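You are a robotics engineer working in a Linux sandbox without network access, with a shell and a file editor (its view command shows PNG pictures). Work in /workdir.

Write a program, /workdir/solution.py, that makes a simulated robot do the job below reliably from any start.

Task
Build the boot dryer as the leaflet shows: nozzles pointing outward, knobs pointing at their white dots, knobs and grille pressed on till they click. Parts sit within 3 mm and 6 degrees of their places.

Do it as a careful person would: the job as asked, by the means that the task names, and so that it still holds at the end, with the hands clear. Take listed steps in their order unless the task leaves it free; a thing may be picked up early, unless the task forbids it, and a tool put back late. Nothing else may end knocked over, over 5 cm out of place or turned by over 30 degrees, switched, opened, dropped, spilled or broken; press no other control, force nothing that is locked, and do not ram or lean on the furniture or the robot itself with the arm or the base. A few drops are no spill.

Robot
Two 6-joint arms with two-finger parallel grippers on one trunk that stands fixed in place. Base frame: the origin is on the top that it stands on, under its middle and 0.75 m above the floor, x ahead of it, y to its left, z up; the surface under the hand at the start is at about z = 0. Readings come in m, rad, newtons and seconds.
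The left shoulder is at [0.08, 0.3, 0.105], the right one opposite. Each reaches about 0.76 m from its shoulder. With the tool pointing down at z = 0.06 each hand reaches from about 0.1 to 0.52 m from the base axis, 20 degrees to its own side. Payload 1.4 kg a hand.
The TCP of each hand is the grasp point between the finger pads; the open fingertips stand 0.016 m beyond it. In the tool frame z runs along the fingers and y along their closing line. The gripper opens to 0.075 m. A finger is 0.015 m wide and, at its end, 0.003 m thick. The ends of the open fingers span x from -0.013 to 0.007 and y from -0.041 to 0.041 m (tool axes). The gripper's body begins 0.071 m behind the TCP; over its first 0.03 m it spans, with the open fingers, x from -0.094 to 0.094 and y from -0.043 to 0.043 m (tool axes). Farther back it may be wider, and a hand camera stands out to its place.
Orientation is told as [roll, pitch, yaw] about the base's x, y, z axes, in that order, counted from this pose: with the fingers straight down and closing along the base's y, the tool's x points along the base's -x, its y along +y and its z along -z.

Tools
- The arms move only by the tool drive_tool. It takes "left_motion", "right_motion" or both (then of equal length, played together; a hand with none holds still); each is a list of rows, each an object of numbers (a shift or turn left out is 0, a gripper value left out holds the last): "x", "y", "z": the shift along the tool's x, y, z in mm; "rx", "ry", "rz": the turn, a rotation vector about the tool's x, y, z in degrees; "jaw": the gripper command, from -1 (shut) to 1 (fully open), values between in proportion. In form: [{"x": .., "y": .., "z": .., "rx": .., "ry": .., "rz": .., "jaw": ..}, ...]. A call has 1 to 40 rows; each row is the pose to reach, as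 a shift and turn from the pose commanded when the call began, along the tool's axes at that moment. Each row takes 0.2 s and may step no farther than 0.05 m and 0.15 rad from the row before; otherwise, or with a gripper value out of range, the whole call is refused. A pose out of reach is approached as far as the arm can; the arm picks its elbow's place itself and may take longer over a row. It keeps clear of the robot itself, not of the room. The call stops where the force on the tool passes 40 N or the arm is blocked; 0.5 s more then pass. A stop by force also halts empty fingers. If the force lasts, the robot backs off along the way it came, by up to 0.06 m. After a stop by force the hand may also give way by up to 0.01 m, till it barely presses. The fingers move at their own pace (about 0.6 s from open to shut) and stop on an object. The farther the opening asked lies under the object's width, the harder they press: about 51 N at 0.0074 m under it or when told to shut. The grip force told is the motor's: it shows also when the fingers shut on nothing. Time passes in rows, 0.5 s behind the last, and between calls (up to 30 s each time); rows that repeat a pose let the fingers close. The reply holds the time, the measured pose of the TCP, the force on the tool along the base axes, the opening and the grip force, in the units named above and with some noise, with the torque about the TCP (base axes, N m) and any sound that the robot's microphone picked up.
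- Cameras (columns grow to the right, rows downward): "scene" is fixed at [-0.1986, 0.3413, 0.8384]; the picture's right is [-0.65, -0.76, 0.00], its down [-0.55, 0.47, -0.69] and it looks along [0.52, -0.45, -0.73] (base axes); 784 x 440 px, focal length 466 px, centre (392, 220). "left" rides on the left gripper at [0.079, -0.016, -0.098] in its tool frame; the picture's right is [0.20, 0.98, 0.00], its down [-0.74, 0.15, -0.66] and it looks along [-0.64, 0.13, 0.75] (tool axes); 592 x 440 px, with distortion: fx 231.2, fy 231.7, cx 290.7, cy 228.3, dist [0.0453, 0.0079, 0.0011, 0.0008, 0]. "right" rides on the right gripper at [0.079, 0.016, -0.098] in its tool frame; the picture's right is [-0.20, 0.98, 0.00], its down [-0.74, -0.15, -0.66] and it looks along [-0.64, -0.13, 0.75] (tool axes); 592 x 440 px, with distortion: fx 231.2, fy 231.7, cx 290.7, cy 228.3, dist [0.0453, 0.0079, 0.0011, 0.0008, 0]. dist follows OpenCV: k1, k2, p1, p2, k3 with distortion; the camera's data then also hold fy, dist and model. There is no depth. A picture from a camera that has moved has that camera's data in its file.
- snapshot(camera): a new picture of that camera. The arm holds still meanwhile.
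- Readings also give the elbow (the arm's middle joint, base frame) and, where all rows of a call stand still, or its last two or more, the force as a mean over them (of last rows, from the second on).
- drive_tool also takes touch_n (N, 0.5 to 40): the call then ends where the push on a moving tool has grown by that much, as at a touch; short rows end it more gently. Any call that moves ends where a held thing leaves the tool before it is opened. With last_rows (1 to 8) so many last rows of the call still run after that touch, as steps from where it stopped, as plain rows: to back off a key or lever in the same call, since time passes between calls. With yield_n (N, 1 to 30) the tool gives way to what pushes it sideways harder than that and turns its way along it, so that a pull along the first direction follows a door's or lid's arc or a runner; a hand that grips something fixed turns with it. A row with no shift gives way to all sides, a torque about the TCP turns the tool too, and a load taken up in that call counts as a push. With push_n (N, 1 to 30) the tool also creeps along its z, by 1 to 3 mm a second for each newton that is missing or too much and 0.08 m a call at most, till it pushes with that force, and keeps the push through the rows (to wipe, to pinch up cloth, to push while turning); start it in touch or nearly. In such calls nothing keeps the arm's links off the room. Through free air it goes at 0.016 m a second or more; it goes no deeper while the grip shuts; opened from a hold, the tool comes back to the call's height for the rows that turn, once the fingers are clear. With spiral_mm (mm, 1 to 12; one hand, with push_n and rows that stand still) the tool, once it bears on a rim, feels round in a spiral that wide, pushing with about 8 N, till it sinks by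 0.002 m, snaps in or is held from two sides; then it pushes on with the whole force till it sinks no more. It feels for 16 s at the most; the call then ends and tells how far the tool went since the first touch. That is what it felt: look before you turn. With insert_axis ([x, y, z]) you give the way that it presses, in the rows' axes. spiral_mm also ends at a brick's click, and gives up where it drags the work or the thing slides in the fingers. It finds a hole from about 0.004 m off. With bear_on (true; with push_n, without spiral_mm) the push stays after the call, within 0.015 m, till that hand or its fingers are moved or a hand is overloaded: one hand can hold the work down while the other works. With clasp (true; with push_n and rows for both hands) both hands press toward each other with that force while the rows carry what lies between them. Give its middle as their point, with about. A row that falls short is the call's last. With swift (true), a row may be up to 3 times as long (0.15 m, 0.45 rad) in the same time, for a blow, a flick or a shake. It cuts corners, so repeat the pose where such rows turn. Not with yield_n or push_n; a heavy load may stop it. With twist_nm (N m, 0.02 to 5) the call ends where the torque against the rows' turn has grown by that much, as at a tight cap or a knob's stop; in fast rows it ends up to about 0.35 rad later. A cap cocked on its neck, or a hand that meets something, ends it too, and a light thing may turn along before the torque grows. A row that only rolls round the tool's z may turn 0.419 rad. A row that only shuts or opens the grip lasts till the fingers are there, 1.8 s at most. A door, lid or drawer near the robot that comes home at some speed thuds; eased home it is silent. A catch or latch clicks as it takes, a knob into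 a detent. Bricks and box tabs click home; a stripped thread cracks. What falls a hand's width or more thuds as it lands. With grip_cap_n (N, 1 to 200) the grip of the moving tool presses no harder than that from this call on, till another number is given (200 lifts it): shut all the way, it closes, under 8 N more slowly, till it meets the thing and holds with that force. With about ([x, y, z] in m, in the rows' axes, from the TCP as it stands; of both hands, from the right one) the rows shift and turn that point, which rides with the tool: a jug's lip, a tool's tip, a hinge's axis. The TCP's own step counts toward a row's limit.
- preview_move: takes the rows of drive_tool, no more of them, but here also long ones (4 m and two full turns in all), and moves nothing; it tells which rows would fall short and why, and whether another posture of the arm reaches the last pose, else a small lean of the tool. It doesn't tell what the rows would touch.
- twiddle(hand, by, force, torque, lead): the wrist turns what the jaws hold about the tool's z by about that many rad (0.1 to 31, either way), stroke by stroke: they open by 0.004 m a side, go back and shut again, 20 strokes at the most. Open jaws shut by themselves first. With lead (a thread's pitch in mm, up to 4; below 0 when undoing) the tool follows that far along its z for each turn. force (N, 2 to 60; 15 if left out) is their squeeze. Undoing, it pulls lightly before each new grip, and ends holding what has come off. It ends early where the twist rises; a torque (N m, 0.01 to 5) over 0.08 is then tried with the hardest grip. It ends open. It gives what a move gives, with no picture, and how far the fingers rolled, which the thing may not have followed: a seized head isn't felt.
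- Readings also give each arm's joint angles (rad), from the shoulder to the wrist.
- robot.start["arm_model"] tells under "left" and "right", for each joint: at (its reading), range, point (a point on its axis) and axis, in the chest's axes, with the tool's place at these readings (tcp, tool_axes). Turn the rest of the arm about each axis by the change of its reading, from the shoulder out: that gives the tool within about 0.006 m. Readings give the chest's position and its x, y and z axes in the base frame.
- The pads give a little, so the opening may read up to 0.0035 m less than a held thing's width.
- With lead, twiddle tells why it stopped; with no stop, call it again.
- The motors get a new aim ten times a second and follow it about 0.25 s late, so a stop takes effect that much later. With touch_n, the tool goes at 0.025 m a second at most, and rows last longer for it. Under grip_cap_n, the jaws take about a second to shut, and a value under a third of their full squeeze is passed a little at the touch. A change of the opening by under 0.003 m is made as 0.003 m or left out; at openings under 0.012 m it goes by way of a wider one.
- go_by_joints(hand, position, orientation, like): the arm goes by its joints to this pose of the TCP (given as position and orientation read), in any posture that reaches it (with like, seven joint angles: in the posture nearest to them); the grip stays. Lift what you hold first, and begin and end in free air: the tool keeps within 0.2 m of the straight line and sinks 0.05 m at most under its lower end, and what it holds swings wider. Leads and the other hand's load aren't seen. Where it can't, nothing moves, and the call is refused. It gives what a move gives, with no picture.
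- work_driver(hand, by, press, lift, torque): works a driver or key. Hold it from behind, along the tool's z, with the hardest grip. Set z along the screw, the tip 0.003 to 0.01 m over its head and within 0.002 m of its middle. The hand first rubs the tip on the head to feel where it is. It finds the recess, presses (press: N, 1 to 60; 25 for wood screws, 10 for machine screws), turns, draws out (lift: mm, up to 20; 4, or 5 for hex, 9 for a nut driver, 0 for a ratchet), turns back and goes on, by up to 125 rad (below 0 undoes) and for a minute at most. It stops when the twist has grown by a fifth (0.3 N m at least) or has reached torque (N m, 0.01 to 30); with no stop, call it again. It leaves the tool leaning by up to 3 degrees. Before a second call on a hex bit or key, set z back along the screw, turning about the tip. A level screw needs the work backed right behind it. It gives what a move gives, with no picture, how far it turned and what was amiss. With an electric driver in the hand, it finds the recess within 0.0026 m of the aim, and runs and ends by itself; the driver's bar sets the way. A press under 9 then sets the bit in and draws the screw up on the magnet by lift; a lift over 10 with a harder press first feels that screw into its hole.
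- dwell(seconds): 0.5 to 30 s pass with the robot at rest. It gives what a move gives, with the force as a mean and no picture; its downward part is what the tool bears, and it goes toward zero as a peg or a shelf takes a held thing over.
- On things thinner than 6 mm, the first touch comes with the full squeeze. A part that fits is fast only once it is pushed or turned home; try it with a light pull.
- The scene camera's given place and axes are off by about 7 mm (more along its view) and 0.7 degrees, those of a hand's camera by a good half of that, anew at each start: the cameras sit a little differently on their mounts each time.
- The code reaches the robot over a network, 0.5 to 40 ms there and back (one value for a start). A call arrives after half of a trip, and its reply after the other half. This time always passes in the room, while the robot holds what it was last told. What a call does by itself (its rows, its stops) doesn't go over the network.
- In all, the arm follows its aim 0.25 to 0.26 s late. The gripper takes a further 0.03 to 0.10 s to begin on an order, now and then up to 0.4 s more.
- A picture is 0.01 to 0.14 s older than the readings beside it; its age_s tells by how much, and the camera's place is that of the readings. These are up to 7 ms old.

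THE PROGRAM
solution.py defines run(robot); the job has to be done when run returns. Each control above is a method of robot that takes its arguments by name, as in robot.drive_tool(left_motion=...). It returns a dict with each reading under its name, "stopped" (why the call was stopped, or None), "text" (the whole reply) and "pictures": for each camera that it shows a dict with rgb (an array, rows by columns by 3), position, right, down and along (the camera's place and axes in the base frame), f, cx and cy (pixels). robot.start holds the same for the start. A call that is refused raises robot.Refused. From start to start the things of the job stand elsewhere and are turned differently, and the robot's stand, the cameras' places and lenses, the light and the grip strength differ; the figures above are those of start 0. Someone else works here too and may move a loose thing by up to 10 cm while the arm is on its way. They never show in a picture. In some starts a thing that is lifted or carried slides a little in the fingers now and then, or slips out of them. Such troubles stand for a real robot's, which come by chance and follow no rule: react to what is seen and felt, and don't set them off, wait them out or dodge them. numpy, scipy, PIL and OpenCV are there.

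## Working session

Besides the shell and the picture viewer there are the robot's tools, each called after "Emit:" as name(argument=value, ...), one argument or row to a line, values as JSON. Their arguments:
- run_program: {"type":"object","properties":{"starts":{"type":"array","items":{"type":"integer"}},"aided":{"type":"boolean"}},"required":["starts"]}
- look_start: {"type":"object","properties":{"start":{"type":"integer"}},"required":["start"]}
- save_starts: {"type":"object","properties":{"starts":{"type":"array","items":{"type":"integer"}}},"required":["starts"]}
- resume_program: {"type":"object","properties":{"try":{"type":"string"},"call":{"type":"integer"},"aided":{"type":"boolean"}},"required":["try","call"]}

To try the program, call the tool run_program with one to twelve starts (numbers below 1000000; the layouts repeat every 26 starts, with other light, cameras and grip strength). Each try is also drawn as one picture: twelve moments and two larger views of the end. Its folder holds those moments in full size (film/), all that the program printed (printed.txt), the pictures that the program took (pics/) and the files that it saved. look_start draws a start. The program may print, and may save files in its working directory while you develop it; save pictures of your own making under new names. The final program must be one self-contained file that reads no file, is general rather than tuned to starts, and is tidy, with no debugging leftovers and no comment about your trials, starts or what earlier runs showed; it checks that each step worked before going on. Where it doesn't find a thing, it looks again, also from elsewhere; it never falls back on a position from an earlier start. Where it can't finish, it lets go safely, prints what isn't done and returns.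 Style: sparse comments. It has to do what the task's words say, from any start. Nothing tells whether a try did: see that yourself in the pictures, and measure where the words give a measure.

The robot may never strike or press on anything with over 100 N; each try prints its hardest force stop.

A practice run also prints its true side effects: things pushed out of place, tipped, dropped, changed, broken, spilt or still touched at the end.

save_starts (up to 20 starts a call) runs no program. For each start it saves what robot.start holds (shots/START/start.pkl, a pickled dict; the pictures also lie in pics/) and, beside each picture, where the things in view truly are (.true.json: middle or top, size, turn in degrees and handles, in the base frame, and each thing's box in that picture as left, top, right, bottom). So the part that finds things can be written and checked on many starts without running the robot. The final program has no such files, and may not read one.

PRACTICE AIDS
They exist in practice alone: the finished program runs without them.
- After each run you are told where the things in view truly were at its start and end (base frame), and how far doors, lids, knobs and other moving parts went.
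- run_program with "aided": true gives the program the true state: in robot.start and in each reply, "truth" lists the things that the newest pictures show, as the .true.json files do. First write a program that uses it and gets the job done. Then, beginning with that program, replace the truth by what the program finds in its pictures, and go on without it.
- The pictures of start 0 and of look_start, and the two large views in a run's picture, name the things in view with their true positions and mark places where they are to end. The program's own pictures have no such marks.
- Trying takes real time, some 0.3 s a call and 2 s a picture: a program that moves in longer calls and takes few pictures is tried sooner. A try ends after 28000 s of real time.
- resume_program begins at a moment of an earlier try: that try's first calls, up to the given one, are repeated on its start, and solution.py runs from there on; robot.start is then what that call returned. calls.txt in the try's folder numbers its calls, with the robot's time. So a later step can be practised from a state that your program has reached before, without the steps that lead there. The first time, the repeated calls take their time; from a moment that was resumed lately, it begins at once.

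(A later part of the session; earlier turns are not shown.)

```bash
cd /workdir; cat src/00_head.py src/40_arm.py src/50_space.py
```

```text
"""Builds the boot dryer from its loose parts.

The hand cameras calibrate the arms on the dryer's base. Each part is then found, gripped, measured
in the fingers, lined up over its place, pushed home and checked by fitting its shape to the pictures.
Lengths are in metres, angles in radians, poses are 4 x 4 matrices in the robot's base frame.
"""
import copy
import itertools
from contextlib import suppress
from dataclasses import dataclass
from functools import cached_property, lru_cache
from types import SimpleNamespace

import cv2
import numpy as np
from scipy.interpolate import BPoly
from scipy.spatial import ConvexHull
from scipy.spatial.transform import Rotation

MM = 0.001
DEG = np.pi / 180
X, Y, Z = np.eye(3)


class Failed(Exception):
    """Something went wrong that another try may put right."""


class Stuck(Exception):
    """There is nothing left to try."""


# ---------------------------------------------------------------- geometry

def norm(v):
    return np.linalg.norm(v, axis=-1)


def unit(v):
    return v / np.maximum(norm(v), 1e-12)[..., None]


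def wrap(angle, period=2 * np.pi):
    return (angle + period / 2) % period - period / 2


def shift(p):
    p = np.asarray(p, float)
    T = np.tile(np.eye(4), p.shape[:-1] + (1, 1))
    T[..., :3, 3] = p
    return T


def turn(axis, angle):
    angle = np.asarray(angle, float)
    T = np.tile(np.eye(4), angle.shape + (1, 1))
    i, j = (axis + 1) % 3, (axis + 2) % 3
    T[..., i, i] = T[..., j, j] = np.cos(angle)
    T[..., j, i] = np.sin(angle)
    T[..., i, j] = -np.sin(angle)
    return T


def standing(x, y, yaw=0.0, z=0.0):
    return shift([x, y, z]) @ turn(2, yaw)


def inv(T):
    out = np.zeros_like(T)
    out[..., :3, :3] = np.swapaxes(T[..., :3, :3], -1, -2)
    out[..., :3, 3] = -np.einsum('...ji,...j->...i', T[..., :3, :3], T[..., :3, 3])
    out[..., 3, 3] = 1
    return out


def apply(T, points):
    return points @ np.swapaxes(T[..., :3, :3], -1, -2) + T[..., None, :3, 3]


def from_twist(x):
    T = shift(x[:3])
    T[:3, :3] = Rotation.from_rotvec(x[3:]).as_matrix()
    return T


def to_twist(T):
    return np.r_[T[:3, 3], Rotation.from_matrix(T[:3, :3]).as_rotvec()]


def adjoint(T):
    R = T[:3, :3]
    return np.block([[R, np.cross(T[:3, 3], R.T).T], [np.zeros((3, 3)), R]])


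def heading(T):
    return np.arctan2(T[..., 1, 0], T[..., 0, 0])


def lean(T):
    return np.arccos(np.clip(T[..., 2, 2], -1, 1))


def circle(n):
    a = (np.arange(n) + 0.5) * 2 * np.pi / n
    return np.c_[np.cos(a), np.sin(a), np.zeros(n)]


def grid(*axes):
    return np.stack(np.meshgrid(*axes, indexing='ij'), -1)


def between(a, b, n):
    return np.linspace(a, b, 2 * n + 1)[1::2]


# ---------------------------------------------------------------- arm kinematics

DOWN = np.diag([-1.0, 1, -1, 1])
SHOULDER = {'left': shift([0.06, 0.3, 0.105]), 'right': shift([0.06, -0.3, 0.105])}
JOINT_AXES = (2, 1, 1, 1, 0, 2)
LINKS = shift([[0, 0, 0], [0.02, 0, 0], [0, 0, 0.264], [-0.06, 0, 0.245], [0, 0, 0.074], [0, 0, 0]])
FLANGE = shift([0.044, 0, 0.1663])
RANGE = {hand: np.array([[low, -1.53, 0.04, -1.535, -1.535, -2.055], [high, 2.05, 3.05, 1.535, 1.535, 2.055]])
         for hand, low, high in (('left', -3.0, 2.55), ('right', -2.55, 3.0))}
MOUNT = {
    hand: from_twist(np.r_[0.0786, 0.0162 * side, -0.0975, Rotation.from_matrix(
        [[-0.2029 * side, -0.7384, -0.6431], [0.9792, -0.1531 * side, -0.1332 * side],
         [0, -0.6567, 0.7542]]).as_rotvec()])
    for hand, side in (('left', -1), ('right', 1))}


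def chain(root, q):
    """Frames of the six joints and of the tool, for one posture or many."""
    frames, T = [], root
    for k, axis in enumerate(JOINT_AXES):
        T = T @ LINKS[k] @ turn(axis, q[..., k])
        frames.append(T)
    return frames + [T @ FLANGE]


def joint_twists(back, frames):
    """Per radian of each joint, the twist of the frame whose inverse is back."""
    return np.array([adjoint(back @ T)[:, 3 + axis] for T, axis in zip(frames, JOINT_AXES)]).T


def solve_joints(root, tool):
    """The elbow-up posture for a tool pose; NaN where it is out of reach."""
    wrist = inv(root) @ tool @ inv(FLANGE)
    x, y, z = np.moveaxis(wrist[..., :3, 3], -1, 0)
    swing = np.arctan2(y, x)
    M = turn(2, -swing) @ wrist
    tip = np.arcsin(np.clip(-M[..., 1, 2], -1, 1))
    pitch = (np.arctan2(M[..., 0, 2], M[..., 2, 2]) + 0.5) % (2 * np.pi) - 0.5
    roll = heading(inv(turn(1, pitch) @ turn(0, tip)) @ M)
    r = np.hypot(x, y) - 0.02 - 0.074 * np.sin(pitch)
    h = z - 0.074 * np.cos(pitch)
    a, b = 0.264, np.hypot(0.06, 0.245)
    c = (r * r + h * h - a * a - b * b) / (2 * a * b)
    bend = np.arccos(np.where(np.abs(c) < 1, c, np.nan))
    lift = np.arctan2(r, h) - np.arctan2(b * np.sin(bend), a + b * np.cos(bend))
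    elbow = bend + np.arctan2(0.06, 0.245)
    return np.stack([swing, lift, elbow, pitch - lift - elbow, tip, roll], -1)


def joint_room(hand, q):
    """Least distance from a joint limit or from a stretched elbow."""
    low, high = RANGE[hand]
    return np.nan_to_num(np.minimum(np.minimum(q - low, high - q).min(-1), (q[..., 2] - 0.5) / 3), nan=-1.0)


def in_range(hand, q, margin):
    return np.clip(q, RANGE[hand][0] + margin, RANGE[hand][1] - margin)


def pointing(position, yaw, tilt):
    """A tool pose whose fingers lean by tilt from straight down toward the heading yaw."""
    return shift(position) @ turn(2, yaw) @ turn(1, -np.asarray(tilt)) @ DOWN


# ---------------------------------------------------------------- motion

OPEN = 0.075
STIFFNESS = np.array([80, 80, 80, 10, 10, 10])
FRICTION = np.array([7, 15, 14, 17, 12, 12]) * 0.001


class Arm:
    """Drives one arm along joint paths, leading each joint by its friction."""

    def __init__(self, robot, hand, calibration):
        self.robot, self.hand, self.calibration = robot, hand, calibration
        self.way = np.zeros(6)
        self.q, self.clicked = None, False
        self.take(robot.start)
        self.aim, self.adrift = self.read, True

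    def take(self, reply):
        self.reply = reply
        self.read = shift(reply[self.hand + '_position'])
        self.read[:3, :3] = Rotation.from_euler('xyz', reply[self.hand + '_orientation']).as_matrix() @ DOWN[:3, :3]
        q = solve_joints(SHOULDER[self.hand], self.read)
        if self.q is not None:
            self.way = np.clip(self.way + (q - self.q) / 0.003, -1, 1)
        self.q = q
        self.gap = reply[self.hand + '_finger_gap']
        self.clicked |= 'snap' in reply.get('text', '')

    @property
    def tool(self):
        return self.calibration.tool(self.hand, self.q, self.way)

    @property
    def lead(self):
        """How far each joint's command is ahead of its reading."""
        return solve_joints(SHOULDER[self.hand], self.aim) - self.q

    def joints(self, tool):
        """The posture for a tool pose, as near as the joints' ranges allow."""
        return in_range(self.hand, self.calibration.joints(self.hand, tool), 0.02)

    def rows(self, poses, gap=None):
        rows = []
        for pose in poses:
            x = to_twist(inv(self.aim) @ pose) / np.repeat([MM, DEG], 3)
            rows.append(dict(zip(('x', 'y', 'z', 'rx', 'ry', 'rz'), x.tolist())))
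            if gap is not None:
                rows[-1]['jaw'] = float(np.clip(2 * gap / OPEN - 1, -1, 1))
        return {self.hand + '_motion': rows}

    def drive(self, poses, gap=None, **options):
        """Plays commanded poses; tells whether the arm stopped short."""
        for k in range(0, len(poses), 40):
            part = poses[k:k + 40]
            try:
                self.take(self.robot.drive_tool(**self.rows(part, gap), **options))
            except self.robot.Refused as refusal:
                raise Failed('a move was refused') from refusal
            self.aim = part[-1]
            if self.reply['stopped'] or 'out of reach' in self.reply['text']:
                self.aim, self.adrift = self.read, True
                return True
        return False

    def anchor(self):
        """Makes the commanded pose known again."""
        pose = chain(SHOULDER[self.hand], in_range(self.hand, self.q, 0.01))[-1]
        angles = Rotation.from_matrix((pose @ DOWN)[:3, :3]).as_euler('xyz')
        self.adrift = False
        with suppress(self.robot.Refused):
            self.take(self.robot.go_by_joints(hand=self.hand, position=pose[:3, 3].tolist(),
                                              orientation=angles.tolist()))
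            self.aim = pose

    def command(self, path, step, **options):
        """Runs the commanded joints through the postures of path, step metres a row."""
        if self.adrift:
            self.anchor()
        fine = densify(np.r_[[self.q + self.lead], in_range(self.hand, path, 0.004)], 0.01)
        tools = chain(SHOULDER[self.hand], fine)[-1]
        turns = np.arccos(np.clip((np.einsum('nij,nij->n', tools[1:, :3, :3], tools[:-1, :3, :3]) - 1) / 2, -1, 1))
        cost = np.maximum(norm(np.diff(tools[:, :3, 3], axis=0)) / step, turns / min(0.135, 6 * step))
        cost = np.r_[0, np.cumsum(cost + 1e-9)]
        ease = [0.3, 0.65] if cost[-1] > 4 else []
        steps = np.r_[ease, np.ones(max(1, int(np.ceil(cost[-1] - 2 * sum(ease))))), ease[::-1]]
        marks = np.r_[np.cumsum(steps) / steps.sum(), 1] * cost[-1]
        rows = np.stack([np.interp(marks, cost, column) for column in fine.T], -1)
        return self.drive(chain(SHOULDER[self.hand], rows)[-1], **options)

    def follow(self, path, step=0.035, **options):
        """Moves the joints themselves along path."""
        path = densify(np.r_[[self.q], path], 0.02)
        moves = np.diff(path, axis=0)
        moving = np.abs(path - path[0]).max(0) > 0.0012
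        lead = FRICTION * np.clip(moves / (0.05 * np.abs(moves).max(1, keepdims=True) + 1e-9), -1, 1) * moving
        return self.command(np.r_[[path[0] + lead[0]], path[1:] + lead], step, **options)

    def line_to(self, tool, step=0.012, **options):
        """Moves the tool straight to a pose."""
        return self.follow(self.joints(straight(self.tool, tool))[1:], step, **options)

    def miss(self, tool, point):
        """The way from a point that rides with the tool to where that pose would put it."""
        return (apply(tool, point[None]) - apply(self.tool, point[None]))[0]

    def settle(self, tool, point, within, tries=5):
        """Steps till the point misses by no more than a distance, or by twice that in height."""
        for _ in range(tries):
            askew = norm(to_twist(inv(tool) @ self.tool)[3:])
            if norm(self.miss(tool, point) * [1, 1, 0.5]) < within and askew < DEG:
                return True
            error = self.joints(tool) - self.joints(self.tool)
            way = np.sign(error) * (np.abs(error) > 0.0008)
            keep = (way == 0) | (way * self.lead > 0.6 * FRICTION)
            lead = np.where(keep, self.lead, 0.9 * way * FRICTION).clip(-2 * FRICTION, 2 * FRICTION)
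            if np.isnan(error).any() or self.command([self.q + error * np.abs(way) + lead], 0.015):
                break
        return False

    def press(self, point, force):
        """Bears straight down with a point that rides with the tool, then lets up."""
        *frames, tool = self.calibration.frames(self.hand, self.q)
        lead = -force * joint_twists(shift(-apply(tool, point[None])[0]), frames)[2] / STIFFNESS
        self.command([self.q + lead + np.clip(5 * lead, -FRICTION, FRICTION)], 0.006)
        self.command([self.q], 0.012)

    def feel_round(self):
        """Lets the wrist seek the hole in a spiral, bearing down lightly."""
        self.drive([self.aim] * 2, push_n=8, spiral_mm=4, insert_axis=(-self.read[2, :3]).tolist())
        self.aim = self.read

    def allows(self, *tools):
        """Whether the robot would let the hand go through these poses."""
        poses = chain(SHOULDER[self.hand], self.joints(np.array(tools)))[-1]
        return not np.isnan(poses).any() and 'fall short' not in self.robot.preview_move(**self.rows(poses))['text']

    def withdraw(self, level=False):
        """Draws the open fingers back from round a part, by another way if the first is shut."""
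        start = self.tool
        for away in (backed_off(start, 0.055, level), start @ shift(-0.055 * Z), raised(start, 0.055)):
            with suppress(Failed):
                self.line_to(away)
            if norm((self.tool - start)[:3, 3]) > 0.025:
                return

    def jaws(self, gap):
        self.drive([self.aim] * 2, gap)


def densify(path, step):
    if np.isnan(path).any():
        raise Failed('a pose is out of reach')
    pieces = [np.linspace(a, b, int(np.abs(b - a).max() / step) + 2)[1:] for a, b in zip(path, path[1:])]
    return np.concatenate([path[:1]] + pieces)


def raised(tools, rise):
    return shift(rise * Z) @ tools


def backed_off(tools, by, level=False):
    """Tool poses drawn back, half way between straight up and along the fingers, or else nearly level."""
    away = np.cross(Z, tools[..., :3, 1]) + 0.1 * Z if level else unit(Z - tools[..., :3, 2])
    return shift(away * np.asarray(by)[..., None]) @ tools


def straight(a, b, step=0.008):
    x = to_twist(inv(a) @ b)
    n = int(max(norm(x[:3]) / step, norm(x[3:]) / (6 * step))) + 2
    return np.array([a @ from_twist(x * k) for k in np.linspace(0, 1, n)])


# ---------------------------------------------------------------- free space

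def finger_balls(gap):
    """Balls (x, y, z, radius) that fill the fingers, in the tool frame."""
    balls = []
    for z in (14, 7, -2, -14, -29, -46, -62):
        r = min(1.7 + 0.145 * (16 - z), 11)
        near, far = 7.3 - 0.05 * z - r, max(1.02 * z - 18, -68) + r
        for x in np.linspace(near, far, 2 + int((near - far) / (2 * r + 6))):
            balls += [(x, side * (gap / MM / 2 + r), z, r) for side in (1, -1)]
    return np.array(balls) * MM


def hand_balls(hand, gap):
    y = MOUNT[hand][1, 3] / MM
    palm = [(x, k, -90, 20) for x in (-8, -42, -76) for k in (-30, 0, 30)]
    palm += [(-85, k, -80, 10) for k in (-34, -11, 11, 34)] + [(x, k, -80, 10) for x in (-59, -25, 3) for k in (-34, 34)]
    camera = [(82, y, -101, 21), (56, y, -112, 12), (32, y, -118, 14)]
    return np.r_[finger_balls(gap), np.array(palm + camera + [(-44, 0, -130, 38)]) * MM]


def lowest(tools, balls):
    """The height of the hand's lowest point, with more to spare under the palm than under the fingers."""
    radii = balls[:, 3] + 0.011 * (balls[:, 2] < -0.07)
    return (tools[..., 2, :3] @ balls[:, :3].T - radii).min(-1) + tools[..., 2, 3]


ARM_BALLS = {1: [(0, 0, 130, 45), (0, 0, 200, 45)],
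             2: [(0, 0, 0, 52), (-55, 0, 20, 48), (-60, 0, 80, 42), (-60, 0, 135, 40), (-60, 0, 190, 40)],
             3: [(0, 0, 0, 54), (-58, 0, 66, 46)], 4: [(0, 0, 0, 40)]}
TABLE = slab([-2, -2, -1], [2, 2, 0])
STAND = [post(0 * Z, 0.036 * Z, 0.037), post([0.02, 0, 0.05], [-0.25, 0, 0.75], 0.012)]
for y in (0.3, -0.3):
    STAND += [slab([0.038, y - 0.09, 0], [0.082, y + 0.09, 0.043]), post([0.063, y, 0], [0.063, y, 0.123], 0.044)]
KEEP_OFF = 0.017
TALLEST = 0.105


class Space:
    """The room that one arm has among a set of blocks, with its jaws at a gap and perhaps holding points."""

    def __init__(self, calibration, hand, blocks, gap, held=np.zeros((0, 3)), keep_off=KEEP_OFF):
        self.calibration, self.hand, self.blocks, self.keep_off = calibration, hand, blocks, keep_off
        self.tool_balls = np.r_[hand_balls(hand, gap), np.c_[held, np.zeros(len(held))]]

    def balls(self, frames):
        groups = [(frames[k], np.array(balls) * MM) for k, balls in ARM_BALLS.items()] + [(frames[-1], self.tool_balls)]
        return (np.concatenate([apply(T, balls[:, :3]) for T, balls in groups], -2),
                np.concatenate([balls[:, 3] for _, balls in groups]))

    def clearance(self, q):
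        """Room to the blocks, and to where the robot, going by its readings, stops short of its stand or arm."""
        centres, radii = self.balls(self.calibration.frames(self.hand, q))
        room = (distance(self.blocks, centres) - radii).min(-1)
        centres, _ = self.balls(chain(SHOULDER[self.hand], q))
        stand = (distance(STAND, centres[..., 2:, :], 0.1) - radii[2:]).min(-1)
        bulky = centres[..., np.isin(radii, (0.020, 0.021)), None, :]
        own = (norm(bulky - centres[..., None, :7, :]) - radii[:7] - 0.015).min((-1, -2))
        return np.minimum(room, np.minimum(stand, own) - self.keep_off)

    def height(self, q):
        """How far the hand and its load are over the table."""
        return lowest(self.calibration.tool(self.hand, q), self.tool_balls)

    def route(self, start, goal):
        """Postures from start to goal with free straight joint moves between them, high over the table."""
        ends = np.array([start, goal])
        tools, rooms, heights = self.calibration.tool(self.hand, ends), self.clearance(ends), self.height(ends)
        lifted = self.calibration.joints(self.hand, shift(np.arange(1, 7)[:, None, None] * 0.025 * Z) @ tools)
        lifted = np.where(np.isnan(lifted), ends, in_range(self.hand, lifted, 0.05))
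        rng = np.random.default_rng(0)

        def free(q):
            away = self.calibration.tool(self.hand, q)[:, None, :3, 3] - tools[:, :3, 3]
            high = self.height(q) > np.minimum(TALLEST, (heights - 0.01 + 0.6 * norm(away[..., :2])).min(1))
            inside = joint_room(self.hand, q) > min(0.04, joint_room(self.hand, ends).min() - 0.001)
            return high & inside & (self.clearance(q) > np.minimum(margin, (rooms - 0.002 + 0.1 * norm(away)).min(1)))

        for margin in (0.018, 0.013, 0.008):
            path = find_way(ends, lifted, free, rng)
            if path is not None:
                return cut_corners(path, free)
        raise Failed('there is no free path')


def free_part(a, b, free):
    """The postures on the line from a to b up to the first that isn't free, and whether that is all of it."""
    line = densify(np.array([a, b]), 0.03)
    for k in range(1, len(line), 12):
        good = free(line[k:k + 12])
        if not good.all():
            return line[:k + good.argmin()], False
    return line, True


def find_way(ends, hints, free, rng):
    """Grows a tree of free moves from each end, first toward the hints, till the two meet."""
    trees = [[[end]] for end in ends]

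    def grow(tree, target):
        branch = min(tree, key=lambda branch: norm((branch[-1] - target) * [1, 1, 0.8, 0.5, 0.4, 0.25]))
        line, whole = free_part(branch[-1], target, free)
        if whole or len(line) > 4:
            branch = branch + [line[-1 if whole else -3]]
            tree.append(branch)
        return branch, whole

    for k in range(600):
        side = k % 2
        target = trees[side][rng.integers(len(trees[side]))][-1] + rng.normal(0, 0.6, 6) * rng.random() - [0, 0.1, 0, 0, 0, 0]
        known = len(trees[side])
        near, _ = grow(trees[side], hints[k // 2, side] if k < 2 * len(hints) else target)
        if len(trees[side]) > known:
            far, met = grow(trees[1 - side], near[-1])
            if met:
                return np.array(near + far[-2::-1])[::1 - 2 * side]
    return None


def cut_corners(path, free):
    """The postures after the first on a shorter way along a free path."""
    for _ in range(2):
        dense, kept = densify(path, 0.25), [0]
        while kept[-1] < len(dense) - 1:
            ahead = range(len(dense) - 1, kept[-1] + 1, -1)
            kept.append(next((k for k in ahead if free_part(dense[kept[-1]], dense[k], free)[1]), kept[-1] + 1))
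        path = dense[kept[::-1]]
    return path[1:]
```

```bash
cd /workdir; cat src/60_parts.py src/65_scene.py
```

```text
# ---------------------------------------------------------------- the parts and the leaflet's steps

AZIMUTHS, TILTS = np.meshgrid(np.arange(36) * 10 * DEG, np.arange(-29, 31) * 6 * DEG, indexing='ij')


class Hold:
    """The grips, by azimuth and tilt, that pinch a part across a width at a height, aside of its axis (mm).

    Flat faces take the azimuth `facing` or its opposite, within a tolerance (degrees). A shallow hold uses
    the very tips of the fingers. A rough hold only serves to move the part about on the table. With a cant
    the fingers lean across their closing line and rock the part over as they shut.
    """

    def __init__(self, shape, width, height, facing=0, tolerance=90, aside=0, cant=0, shallow=False, rough=False):
        self.width, self.point, self.rough = width * MM, np.array([0, aside, height]) * MM, rough
        self.liking = 0.1 if cant else 0.2 if rough else 1
        top = shape.corners[:, 2].max()
        self.opening = min(OPEN, self.width + (0.017 if cant else 0.026))
        self.parting = OPEN if top > 0.06 else min(OPEN, self.width + 0.014)
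        self.pad = (0.012 if shallow else 0.008) * Z
        self.grips = pointing(np.tile(self.point, AZIMUTHS.shape + (1,)), AZIMUTHS, TILTS) @ shift(-self.pad)
        balls = hand_balls('left', self.width)
        room = distance(shape.blocks, apply(self.grips, balls[:, :3])) - balls[:, 3]
        self.allowed = (room > np.where(balls[:, 2] < -0.07, 0.013, -0.002)).all(-1)
        self.depth = top - self.point[2] + 0.012
        askew = np.abs(wrap(AZIMUTHS - facing * DEG, np.pi))
        self.allowed &= askew < (tolerance + 1) * DEG
        self.cost = 0.008 * np.abs(TILTS - 12 * DEG) + (0.02 * askew if tolerance < 90 else 0)
        if shape.sweeps:
            bulge = self.bulge(shape)
            self.allowed &= rough | (bulge < 0.0003)
            self.cost = self.cost + np.minimum(2 * bulge, 0.04)
        self.rock = shift(self.point) @ turn(0, cant * DEG) @ shift(-self.point)
        self.grips = self.rock @ self.grips

    def above_table(self, pose):
        """Which grips keep the hand off the table with the part at this pose."""
        tools = pose @ self.grips
        return (lowest(tools, hand_balls('left', self.width)) > 0.001) & (tools[..., 2, 2] < -0.4)

    def bulge(self, shape):
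        """For each grip, by how much a spout would stand in a finger's way above the pinch."""
        centres, _, radii, _ = (column[shape.sweeps[0][:, 2] > self.point[2]] for column in shape.sweeps)
        centres, balls = apply(inv(self.grips), centres), finger_balls(0)[::2]
        aside = (norm(centres[..., None, ::2] - balls[:, :3:2]) - balls[:, 3] - 0.002).min(-1).clip(0)
        proud = np.abs(centres[..., 1]) + np.sqrt((radii ** 2 - aside ** 2).clip(0)) - self.width / 2
        return np.where(aside < radii, proud + 0.03 * centres[..., 2].clip(None, 0), 0).max(-1, initial=0)


def lying(shape, down):
    """The pose of a shape on the table, its middle over the origin, with this direction pointing down."""
    T = from_twist(np.r_[0, 0, 0, Rotation.align_vectors([-Z], [down])[0].as_rotvec()])
    x, y, _ = apply(T, shape.middle[None])[0]
    return shift([-x, -y, -apply(T, shape.corners)[:, 2].min()]) @ T


class Kind:
    """A sort of part; turns tells how many of its yaws, in steps of ten degrees, look alike.

    Each of its sides is a direction that points down when it has fallen over.
    """

    def __init__(self, name, shape, colour, turns, holds, sides=(), clicks=False, swivels=False):
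        self.name, self.shape, self.colour, self.turns = name, shape, colour, turns
        shape.colour = colour
        self.holds, self.clicks, self.swivels = [Hold(shape, **hold) for hold in holds], clicks, swivels
        self.rests = [np.eye(4)] + [lying(shape, side) for side in sides]
        self.inside, around = shape.probes(0.72), shape.probes(1, 0.016)
        self.around = around[distance(shape.blocks, around) > 0.012]

    def rest(self, pose):
        """The rest that is nearest to a pose."""
        return max(self.rests, key=lambda rest: rest[2, :3] @ pose[2, :3])

    def yaws(self, rest):
        """The headings at which the part looks different in a rest."""
        turns = self.turns if abs(rest[2, 2]) > 0.9 else 1
        return np.arange(0, 359 / turns, 15) * DEG

    def like(self, old, new):
        """A new pose, with the old one's turn about the part's axis where that doesn't show."""
        return new @ turn(2, -heading(inv(old) @ new)) if self.turns == 36 else new

    def spun(self, pose):
        """An upright pose turned in steps through all the part's different looks."""
        return pose @ turn(2, self.yaws(pose)) if lean(pose) < 0.3 else pose[None]


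def nozzle(name, colour, spine, mouth):
    holds = [dict(width=37.5, height=25), dict(width=37.5, height=14, shallow=True),
             dict(width=37.5, height=20, rough=True), dict(width=37, height=38, tolerance=40, rough=True)]
    return Kind(name, nozzle_shape(spine, mouth), colour, 1, holds, [(0.17, 1, 0), (0.17, -1, 0)], swivels=True)


CEDAR = Kind('cedar block', cedar_shape(), 'brown', 2,
             [dict(width=40, height=38, facing=90, tolerance=30),
              *(dict(width=14, height=38, tolerance=0, cant=cant, shallow=True, rough=True) for cant in (0, 16, -16)),
              dict(width=40, height=37, facing=90, tolerance=0, aside=-3, shallow=True, rough=True)], [Y, X])
FILTER = Kind('filter', filter_shape(), 'green', 2,
              [dict(width=6, height=19.9, tolerance=0, shallow=True), dict(width=47.6, height=8, shallow=True)])
GRILLE = Kind('grille', grille_shape(), 'white', 36, [dict(width=59.6, height=12, shallow=True)], clicks=True)
HEAT_KNOB = Kind('heat knob', knob_shape(14.5, 13.4, 12.8), 'red', 1, [dict(width=28.8, height=10, shallow=True)],
                 clicks=True)
TIMER_KNOB = Kind('timer knob', knob_shape(16.9, 16.1, 15.3), 'black', 1, [dict(width=34, height=10, shallow=True)],
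                  clicks=True)
CUP = Kind('drip cup', cup_shape(), 'blue', 36, [dict(width=60, height=8, shallow=True)])
TUBE = Kind('air tube', tube_shape(94.7, 19.1, 18.2), 'white', 36, [dict(width=38, height=50)], [X])
EXTENSION = Kind('extension', tube_shape(72, 18.8, 18.7), 'blue', 36, [dict(width=38, height=32)], [X])
BOOT = nozzle('boot nozzle', 'black', [(3.37, 51), (11.1, 63.5), (40.05, 86.05)], 0)
SHOE = nozzle('shoe nozzle', 'orange', [(3.53, 45.2), (9.3, 53.4), (34.4, 69.7)], 8.8)


@dataclass(eq=False)
class Part:
    kind: Kind
    pose: np.ndarray
    place: 'Place' = None

    @property
    def blocks(self):
        """The blocks that bound it; a loose part's are given the wider a berth the higher they are."""
        berth = 0 if self.place else 0.06
        return [(T, half + berth * T[2, 3], corner + berth * T[2, 3]) for T, half, corner in self.kind.shape.blocks_at(self.pose)]


@dataclass(eq=False)
class Place:
    """Where a part belongs in the dryer's frame, and the height of its foot as it starts to go on."""
    kind: Kind
    x: float
    y: float
    seat: float
    entry: float
    yaw: float = 0.0
    below: 'Place' = None
    part: Part = None
    tries: int = 0
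    setbacks: int = 0
    sound: bool = False
    done: bool = False

    @property
    def depth(self):
        return (self.entry - self.seat) * MM

    def pose(self):
        return standing(self.x * MM, self.y * MM, self.yaw, self.seat * MM)


def leaflet_steps():
    left = np.pi / 2
    cups = [Place(CUP, x, y, DECK, SPIGOT_TOP) for x, y in SPIGOTS]
    tubes = [Place(TUBE, cup.x, cup.y, DECK + 14, SPIGOT_TOP, below=cup) for cup in cups]

    def on(kind, below, shoulder):
        seat = below.seat + shoulder
        return Place(kind, below.x, below.y, seat, seat + 20, np.sign(below.y) * left, below)

    extensions = [on(EXTENSION, tube, 75) for tube in tubes[:2]]
    well = Place(FILTER, WELL_X, 0, 38, 56, left)
    return [[Place(CEDAR, SLOT_X, 0, 28.5, DECK, left), well],
            [Place(GRILLE, WELL_X, 0, DECK, 58, below=well)],
            [Place(HEAT_KNOB, HEAT_X, 0, DECK, 57, left), Place(TIMER_KNOB, TIMER_X, 0, DECK, 57, left)],
            cups, tubes, extensions,
            [on(BOOT, extension, 52) for extension in extensions],
            [on(SHOE, tube, 75) for tube in tubes[2:]]]


# ---------------------------------------------------------------- planning

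PARKED = np.array([0, -0.7, 1.75, 1.15, 0, 0])
LOOK_HEIGHT = 0.13


def overlook(tools, level=False):
    return backed_off(tools, np.maximum(1.05 * (LOOK_HEIGHT - tools[..., 2, 3]), 0.06), level)


@dataclass
class Move:
    """One carry of a part: the arm, its grip, and the pose to reach, on the table or in the dryer's frame."""
    score: float
    part: Part
    hand: str
    hold: Hold
    grip: np.ndarray
    target: np.ndarray
    place: Place = None
    held: np.ndarray = None
    gripped: np.ndarray = None


def best_of(moves):
    return max((move for move in moves if move and move.score > 0), key=lambda move: move.score, default=None)


def merit(hold, take, give):
    """Favours room at both ends and upright fingers."""
    least = np.minimum(take, give)
    return np.where(least > 0.002, 0.06 + least.clip(None, 0.015) + 0.2 * (take + give) - hold.cost, -1)


class Planner:
    """Knows what stands where, and chooses grips that have room both at the start and at the goal."""

    def __init__(self, calibration, arms):
        self.calibration, self.arms = calibration, arms
        self.steps, self.parts, self.room, self.leaflet = leaflet_steps(), [], {}, None
        self.banned = {hand: [] for hand in arms}
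        self.keep_off, self.swivel = KEEP_OFF, False
        self.rng = np.random.default_rng(0)

    def open_places(self):
        return [place for step in self.steps for place in step if not place.done]

    def bulk(self, hand, q):
        return Space(self.calibration, hand, [], OPEN).balls(self.calibration.frames(hand, q))

    def blocks(self, hand, without=(), other_parked=True):
        """Everything but the table and the dryer."""
        other = next(arm for arm in self.arms.values() if arm.hand != hand)
        centres, radii = self.bulk(other.hand, PARKED if other_parked else other.q)
        blocks = [slab(centre - r, centre + r, r) for centre, r in zip(centres, radii) if r > 0.01]
        return sum([part.blocks for part in self.parts if part not in without] + list(self.room.values()), blocks)

    def space(self, hand, gap, part=None, held=None):
        """The free space of a hand that holds part at pose held in the tool frame, or nothing."""
        probes = np.zeros((0, 3)) if held is None else apply(held, part.kind.shape.probes())
        blocks = self.blocks(hand, [part], False) + DRYER.blocks_at(self.calibration.dryer) + [TABLE]
        return Space(self.calibration, hand, blocks, gap, probes)

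    def rate(self, hand, hold, gap, blocks, floor, tools, wanted, lifts, level=False):
        """The least room, among blocks and to the joints' limits, as each wanted tool pose is raised or left."""
        arm, height = self.arms[hand], lowest(tools, hand_balls(hand, gap)) - floor
        wanted = wanted & (height > -0.002)
        for tool in self.banned[hand]:
            wanted &= norm(((tools - tool) * [1, 1, 1, 15]).reshape(wanted.shape + (-1,))) > 0.3
        tools, score = tools[wanted], np.full(wanted.shape, -1.0)
        postures = [arm.joints(raised(tools, lift)) for lift in lifts]
        room = np.min([(joint_room(hand, q) - 0.035) / 6 for q in postures], 0)
        room[room < -0.002] = -1
        room = np.minimum(room, np.maximum(1.5 * height, 6 * height - 0.006)[wanted])
        ways_out = [backed_off(tools, 0.025, level), backed_off(tools, 0.045, level), overlook(tools, level)]
        for away in ways_out + [raised(tools, 0.04)] * (floor == 0):
            postures.append(arm.joints(away))
            way = (self.calibration.tool(hand, postures[-1]) - tools)[:, :3, 3]
            slips_off = (np.abs((way * tools[:, :3, 1]).sum(1)) < (gap - hold.width) / 2 - 0.003) | (way[:, 2] > hold.depth)
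            meant = (away - tools)[:, :3, 3]
            room[~(slips_off & ((way * meant).sum(1) > 0.4 * norm(meant) ** 2))] = -1
        space = Space(self.calibration, hand, blocks, gap, keep_off=self.keep_off)
        for q in postures:
            live = room > -0.005
            room[live] = np.minimum(room[live], space.clearance(q[live]))
        score[wanted] = room
        return score

    def rate_on_table(self, hand, hold, tools, wanted, *without):
        blocks = self.blocks(hand, without) + DRYER.blocks_at(self.calibration.dryer)
        return self.rate(hand, hold, hold.opening, blocks, 0, tools, wanted & (tools[..., 2, 2] < -0.4), [0])

    def rate_on_dryer(self, hand, hold, tools, wanted, place, *without, levels=(False, True)):
        dryer = self.calibration.dryer
        blocks = self.blocks(hand, [*without, place.below and place.below.part])
        blocks += [block for block in DRYER.blocks_at(dryer)[2:] if norm((block[0] - dryer @ place.pose())[:2, 3]) > MM]
        wanted = wanted & (tools[..., 2, 0] < 0.3) & (tools[..., 2, 2] < 0.2)
        lifts = [0] if place.part else [0, place.depth, place.depth + 0.016]
        return np.max([self.rate(hand, hold, hold.parting, blocks, DECK * MM, tools, wanted, lifts, level)
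                       for level in levels if place.kind.swivels or not level], 0)

    def room_at(self, move, tool, place, levels=(False, True)):
        if place:
            return self.rate_on_dryer(move.hand, move.hold, tool[None], True, place, move.part, levels=levels)[0]
        return self.rate_on_table(move.hand, move.hold, tool[None], True, move.part)[0]

    def leaves_level(self, move, tool):
        """Whether the hand had better come to and leave a seated nozzle on the level."""
        place = move.part.place
        if not place or not place.kind.swivels:
            return False
        return self.room_at(move, tool, place, [False]) < min(0.006, self.room_at(move, tool, place, [True]))

    def retarget(self, move):
        """Turns the goal to the nearest yaw that will do and has room for the grip as it really is."""
        kind = move.part.kind
        angles = wrap(np.linspace(0, 2 * np.pi, 36 if kind.swivels else kind.turns, endpoint=False))
        tools = self.calibration.dryer @ move.target @ turn(2, angles) @ inv(move.held)
        room = self.rate_on_dryer(move.hand, move.hold, tools, True, move.place, move.part)
        if room.max() < -0.003:
            raise Failed(f'the {kind.name} has shifted too far in the fingers')
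        enough = 0.001 if kind.swivels else 0.008
        move.target = move.target @ turn(2, angles[np.argmax(room.clip(None, enough) - 0.002 * np.abs(angles))])

    def rate_take(self, hand, hold, part, *without):
        """Scores of the grips on a loose part; low where the camera would not see it."""
        tools = part.pose @ hold.grips
        score = self.rate_on_table(hand, hold, tools, hold.allowed, part, *without)
        good = score > 0.003
        eyes = (np.array([overlook(tools[good]), backed_off(tools[good], 0.037)]) @ MOUNT[hand])[..., :3, 3]
        rays = between(apply(part.pose, hold.point[None]), eyes, 10)
        hidden = distance(self.blocks(hand, [part, *without]), rays).min((0, 1)) < 0.003
        score[good] = np.where(hidden, 0.003, score[good])
        return score

    def rate_give(self, hand, hold, place):
        """Scores of the grips at a place, each for the best of the yaws that will do, and those yaws."""
        swivel = self.swivel and place.kind.swivels
        tools = self.calibration.dryer @ place.pose() @ hold.grips
        score = self.rate_on_dryer(hand, hold, tools, (hold.allowed | swivel) & (not hold.rough), place)
        steps = np.arange(-17, 19) if swivel else np.arange(0, 36, 36 // place.kind.turns)
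        rolled = np.array([np.roll(score, -k, 0) for k in steps])
        if swivel:
            rolled = rolled.clip(None, 0.015) * (1 - np.abs(steps) / 24)[:, None, None]
        return np.where(hold.allowed, rolled.max(0), -1), steps[rolled.argmax(0)] * 10 * DEG

    def direct(self, parts, places):
        """Pairs the parts with the places; gives the easiest move of the best pairing, or None."""
        moves = {}
        for hand, hold in itertools.product(self.arms, places[0].kind.holds):
            takes = {part: self.rate_take(hand, hold, part) for part in parts}
            for place in places if any(take.max() > 0 for take in takes.values()) else ():
                give, yaws = self.rate_give(hand, hold, place)
                for part, take in takes.items():
                    score = merit(hold, take, give)
                    k = np.unravel_index(score.argmax(), score.shape)
                    move = Move(score[k], part, hand, hold, hold.grips[k], place.pose() @ turn(2, yaws[k]), place)
                    moves[part, place] = best_of([move, moves.get((part, place))])
        orders = itertools.permutations(places + [None] * (len(parts) - len(places)))
        pairings = [list(filter(None, map(moves.get, zip(parts, order)))) for order in orders]
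        return best_of(max(pairings, key=lambda pairing: sum(move.score for move in pairing)))

    def reseat(self, place):
        """The move that turns a part on its seat the farthest toward its proper yaw."""
        dryer, part, moves = self.calibration.dryer, place.part, []
        off = wrap(heading(dryer @ place.pose()) - heading(part.pose), 2 * np.pi / place.kind.turns)
        start = inv(dryer) @ standing(*(dryer @ place.pose())[:2, 3], heading(part.pose), place.seat * MM)
        for hand, hold in itertools.product(self.arms, place.kind.holds):
            score = self.rate_on_dryer(hand, hold, dryer @ start @ hold.grips, not hold.rough, place, part)
            least = np.where(hold.allowed, score, -1)
            for k in range(1, int(abs(off) / DEG / 10) + 2):
                least = np.minimum(least, np.roll(score, -k * int(np.sign(off)), 0))
                best = merit(hold, least, least)
                target = start @ turn(2, np.clip(off, -10 * k * DEG, 10 * k * DEG))
                moves.append(Move(best.max() * k, part, hand, hold, hold.grips[best == best.max()][0], target, place))
        return best_of(moves)

    def free_spots(self, part, count, rest=np.eye(4)):
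        """Poses on the table with room all round."""
        size = np.abs(apply(rest, part.kind.shape.corners)[:, :2]).max()
        spots = self.rng.uniform(self.bounds[0] + [0.1, 0.07, 0.012], self.bounds[1] - [0.1, 0.07, -0.012], (4000, 3))
        blocks = self.blocks('left', [part]) + STAND + DRYER.blocks_at(self.calibration.dryer)
        spots = spots[distance(blocks, spots, 0.1) > size + 0.025][:count]
        return shift(spots * [1, 1, 0]) @ turn(2, self.rng.uniform(-np.pi, np.pi, len(spots))) @ rest

    def at_spots(self, hand, hold, score, spots, part):
        """For each spot the best of some grips that have this score elsewhere, and the room at both ends."""
        best = np.where(len(spots) and hold.above_table(spots[0]), merit(hold, score, score), -1).ravel()
        good = np.flatnonzero(best > 0)
        if not len(good):
            return np.full(len(spots), -1.0), spots
        good = good[np.argsort(self.rng.uniform(0, 0.01, len(good)) - best[good])[:12]]
        grips = hold.grips.reshape(-1, 4, 4)[good]
        there = self.rate_on_table(hand, hold, spots[:, None] @ grips, True, part)
        both = np.minimum(there, score.ravel()[good]) + 0.1 * there
        return both.max(1), grips[both.argmax(1)]

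    def relay(self, part, places, spots=None):
        """The best move of a part to a free spot from which it can go to one of the places, or else be stood up."""
        options = list(itertools.product(self.arms, part.kind.holds))
        takes = [self.rate_take(hand, hold, part) for hand, hold in options]
        if np.max(takes) < 0.002:
            return None
        spots = self.free_spots(part, 600) if spots is None else spots
        gives = [np.max([self.rate_give(hand, hold, place)[0] for place in places], 0) if places else
                 0.015 * (hold.allowed & hold.above_table(np.eye(4))) for hand, hold in options]
        onward = np.max([self.at_spots(*option, give, spots, part)[0] for option, give in zip(options, gives)], 0)
        spots, onward, moves = spots[onward > 0.007], onward[onward > 0.007], []
        for (hand, hold), take in zip(options, takes) if len(spots) else ():
            score, grips = self.at_spots(hand, hold, take, spots, part)
            way = norm(spots[:, :3, 3] - part.pose[:3, 3])
            score = np.where(score > 0.002, np.minimum(score, onward) + 0.3 * (score + onward) + 0.01 * (1.5 - way), -1)
            best = score.argmax()
            moves.append(Move(score[best] * hold.liking, part, hand, hold, grips[best], spots[best]))
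        return best_of(moves)

    def unblock(self, part):
        """The best move of a neighbour that keeps the fingers from a part."""
        near = [other for other in self.parts
                if other is not part and not other.place and norm((other.pose - part.pose)[:3, 3]) < 0.17]
        options = list(itertools.product(self.arms, part.kind.holds))

        def room(*group):
            return max(self.rate_take(*option, part, *group).max() for option in options)

        groups, gain = [*itertools.combinations(near, 1), *itertools.combinations(near, 2)], max(room(), 0) + 0.004
        for other in (other for group in groups if room(*group) > gain for other in group):
            spots = self.free_spots(other, 800)
            spots = spots[norm(spots[:, :3, 3] - part.pose[:3, 3]) > 0.18]
            move = self.relay(other, [place for place in self.open_places() if place.kind is other.kind], spots)
            if move:
                return move
        return None

    def options(self, places):
        """Moves toward filling these places, the simplest first; None where a way is shut."""
        for place in places:
            if place.part:
                yield self.reseat(place)
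        places = [place for place in places if not place.part]
        for kind in dict.fromkeys(place.kind for place in places):
            parts = [part for part in self.parts if part.kind is kind and not part.place]
            free = [place for place in places if place.kind is kind]
            if kind.swivels:
                self.swivel = False
                free = [min(free, key=lambda place: sum((self.rate_give(hand, kind.holds[0], place)[0] > 0).sum()
                                                        for hand in self.arms))]
            for self.swivel in (False, True)[:1 + kind.swivels]:
                yield self.direct(parts, free)
                yield best_of(self.relay(part, free) for part in parts)
            self.swivel = True
            for part in parts:
                if lean(part.pose) > 0.3:
                    yield self.relay(part, [], self.free_spots(part, 600, kind.rest(part.pose)))
            yield best_of(self.unblock(part) for part in parts)

    def choose(self, places):
        """The next move; failing that with less room to the robot, and then also of those that went wrong."""
        for _ in range(1 + any(self.banned.values())):
            for self.keep_off in KEEP_OFF - np.array([0, 5, 11, 17]) * MM:
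                for move in filter(None, self.options(places)):
                    return move
            self.banned = {hand: [] for hand in self.arms}
        return None
```

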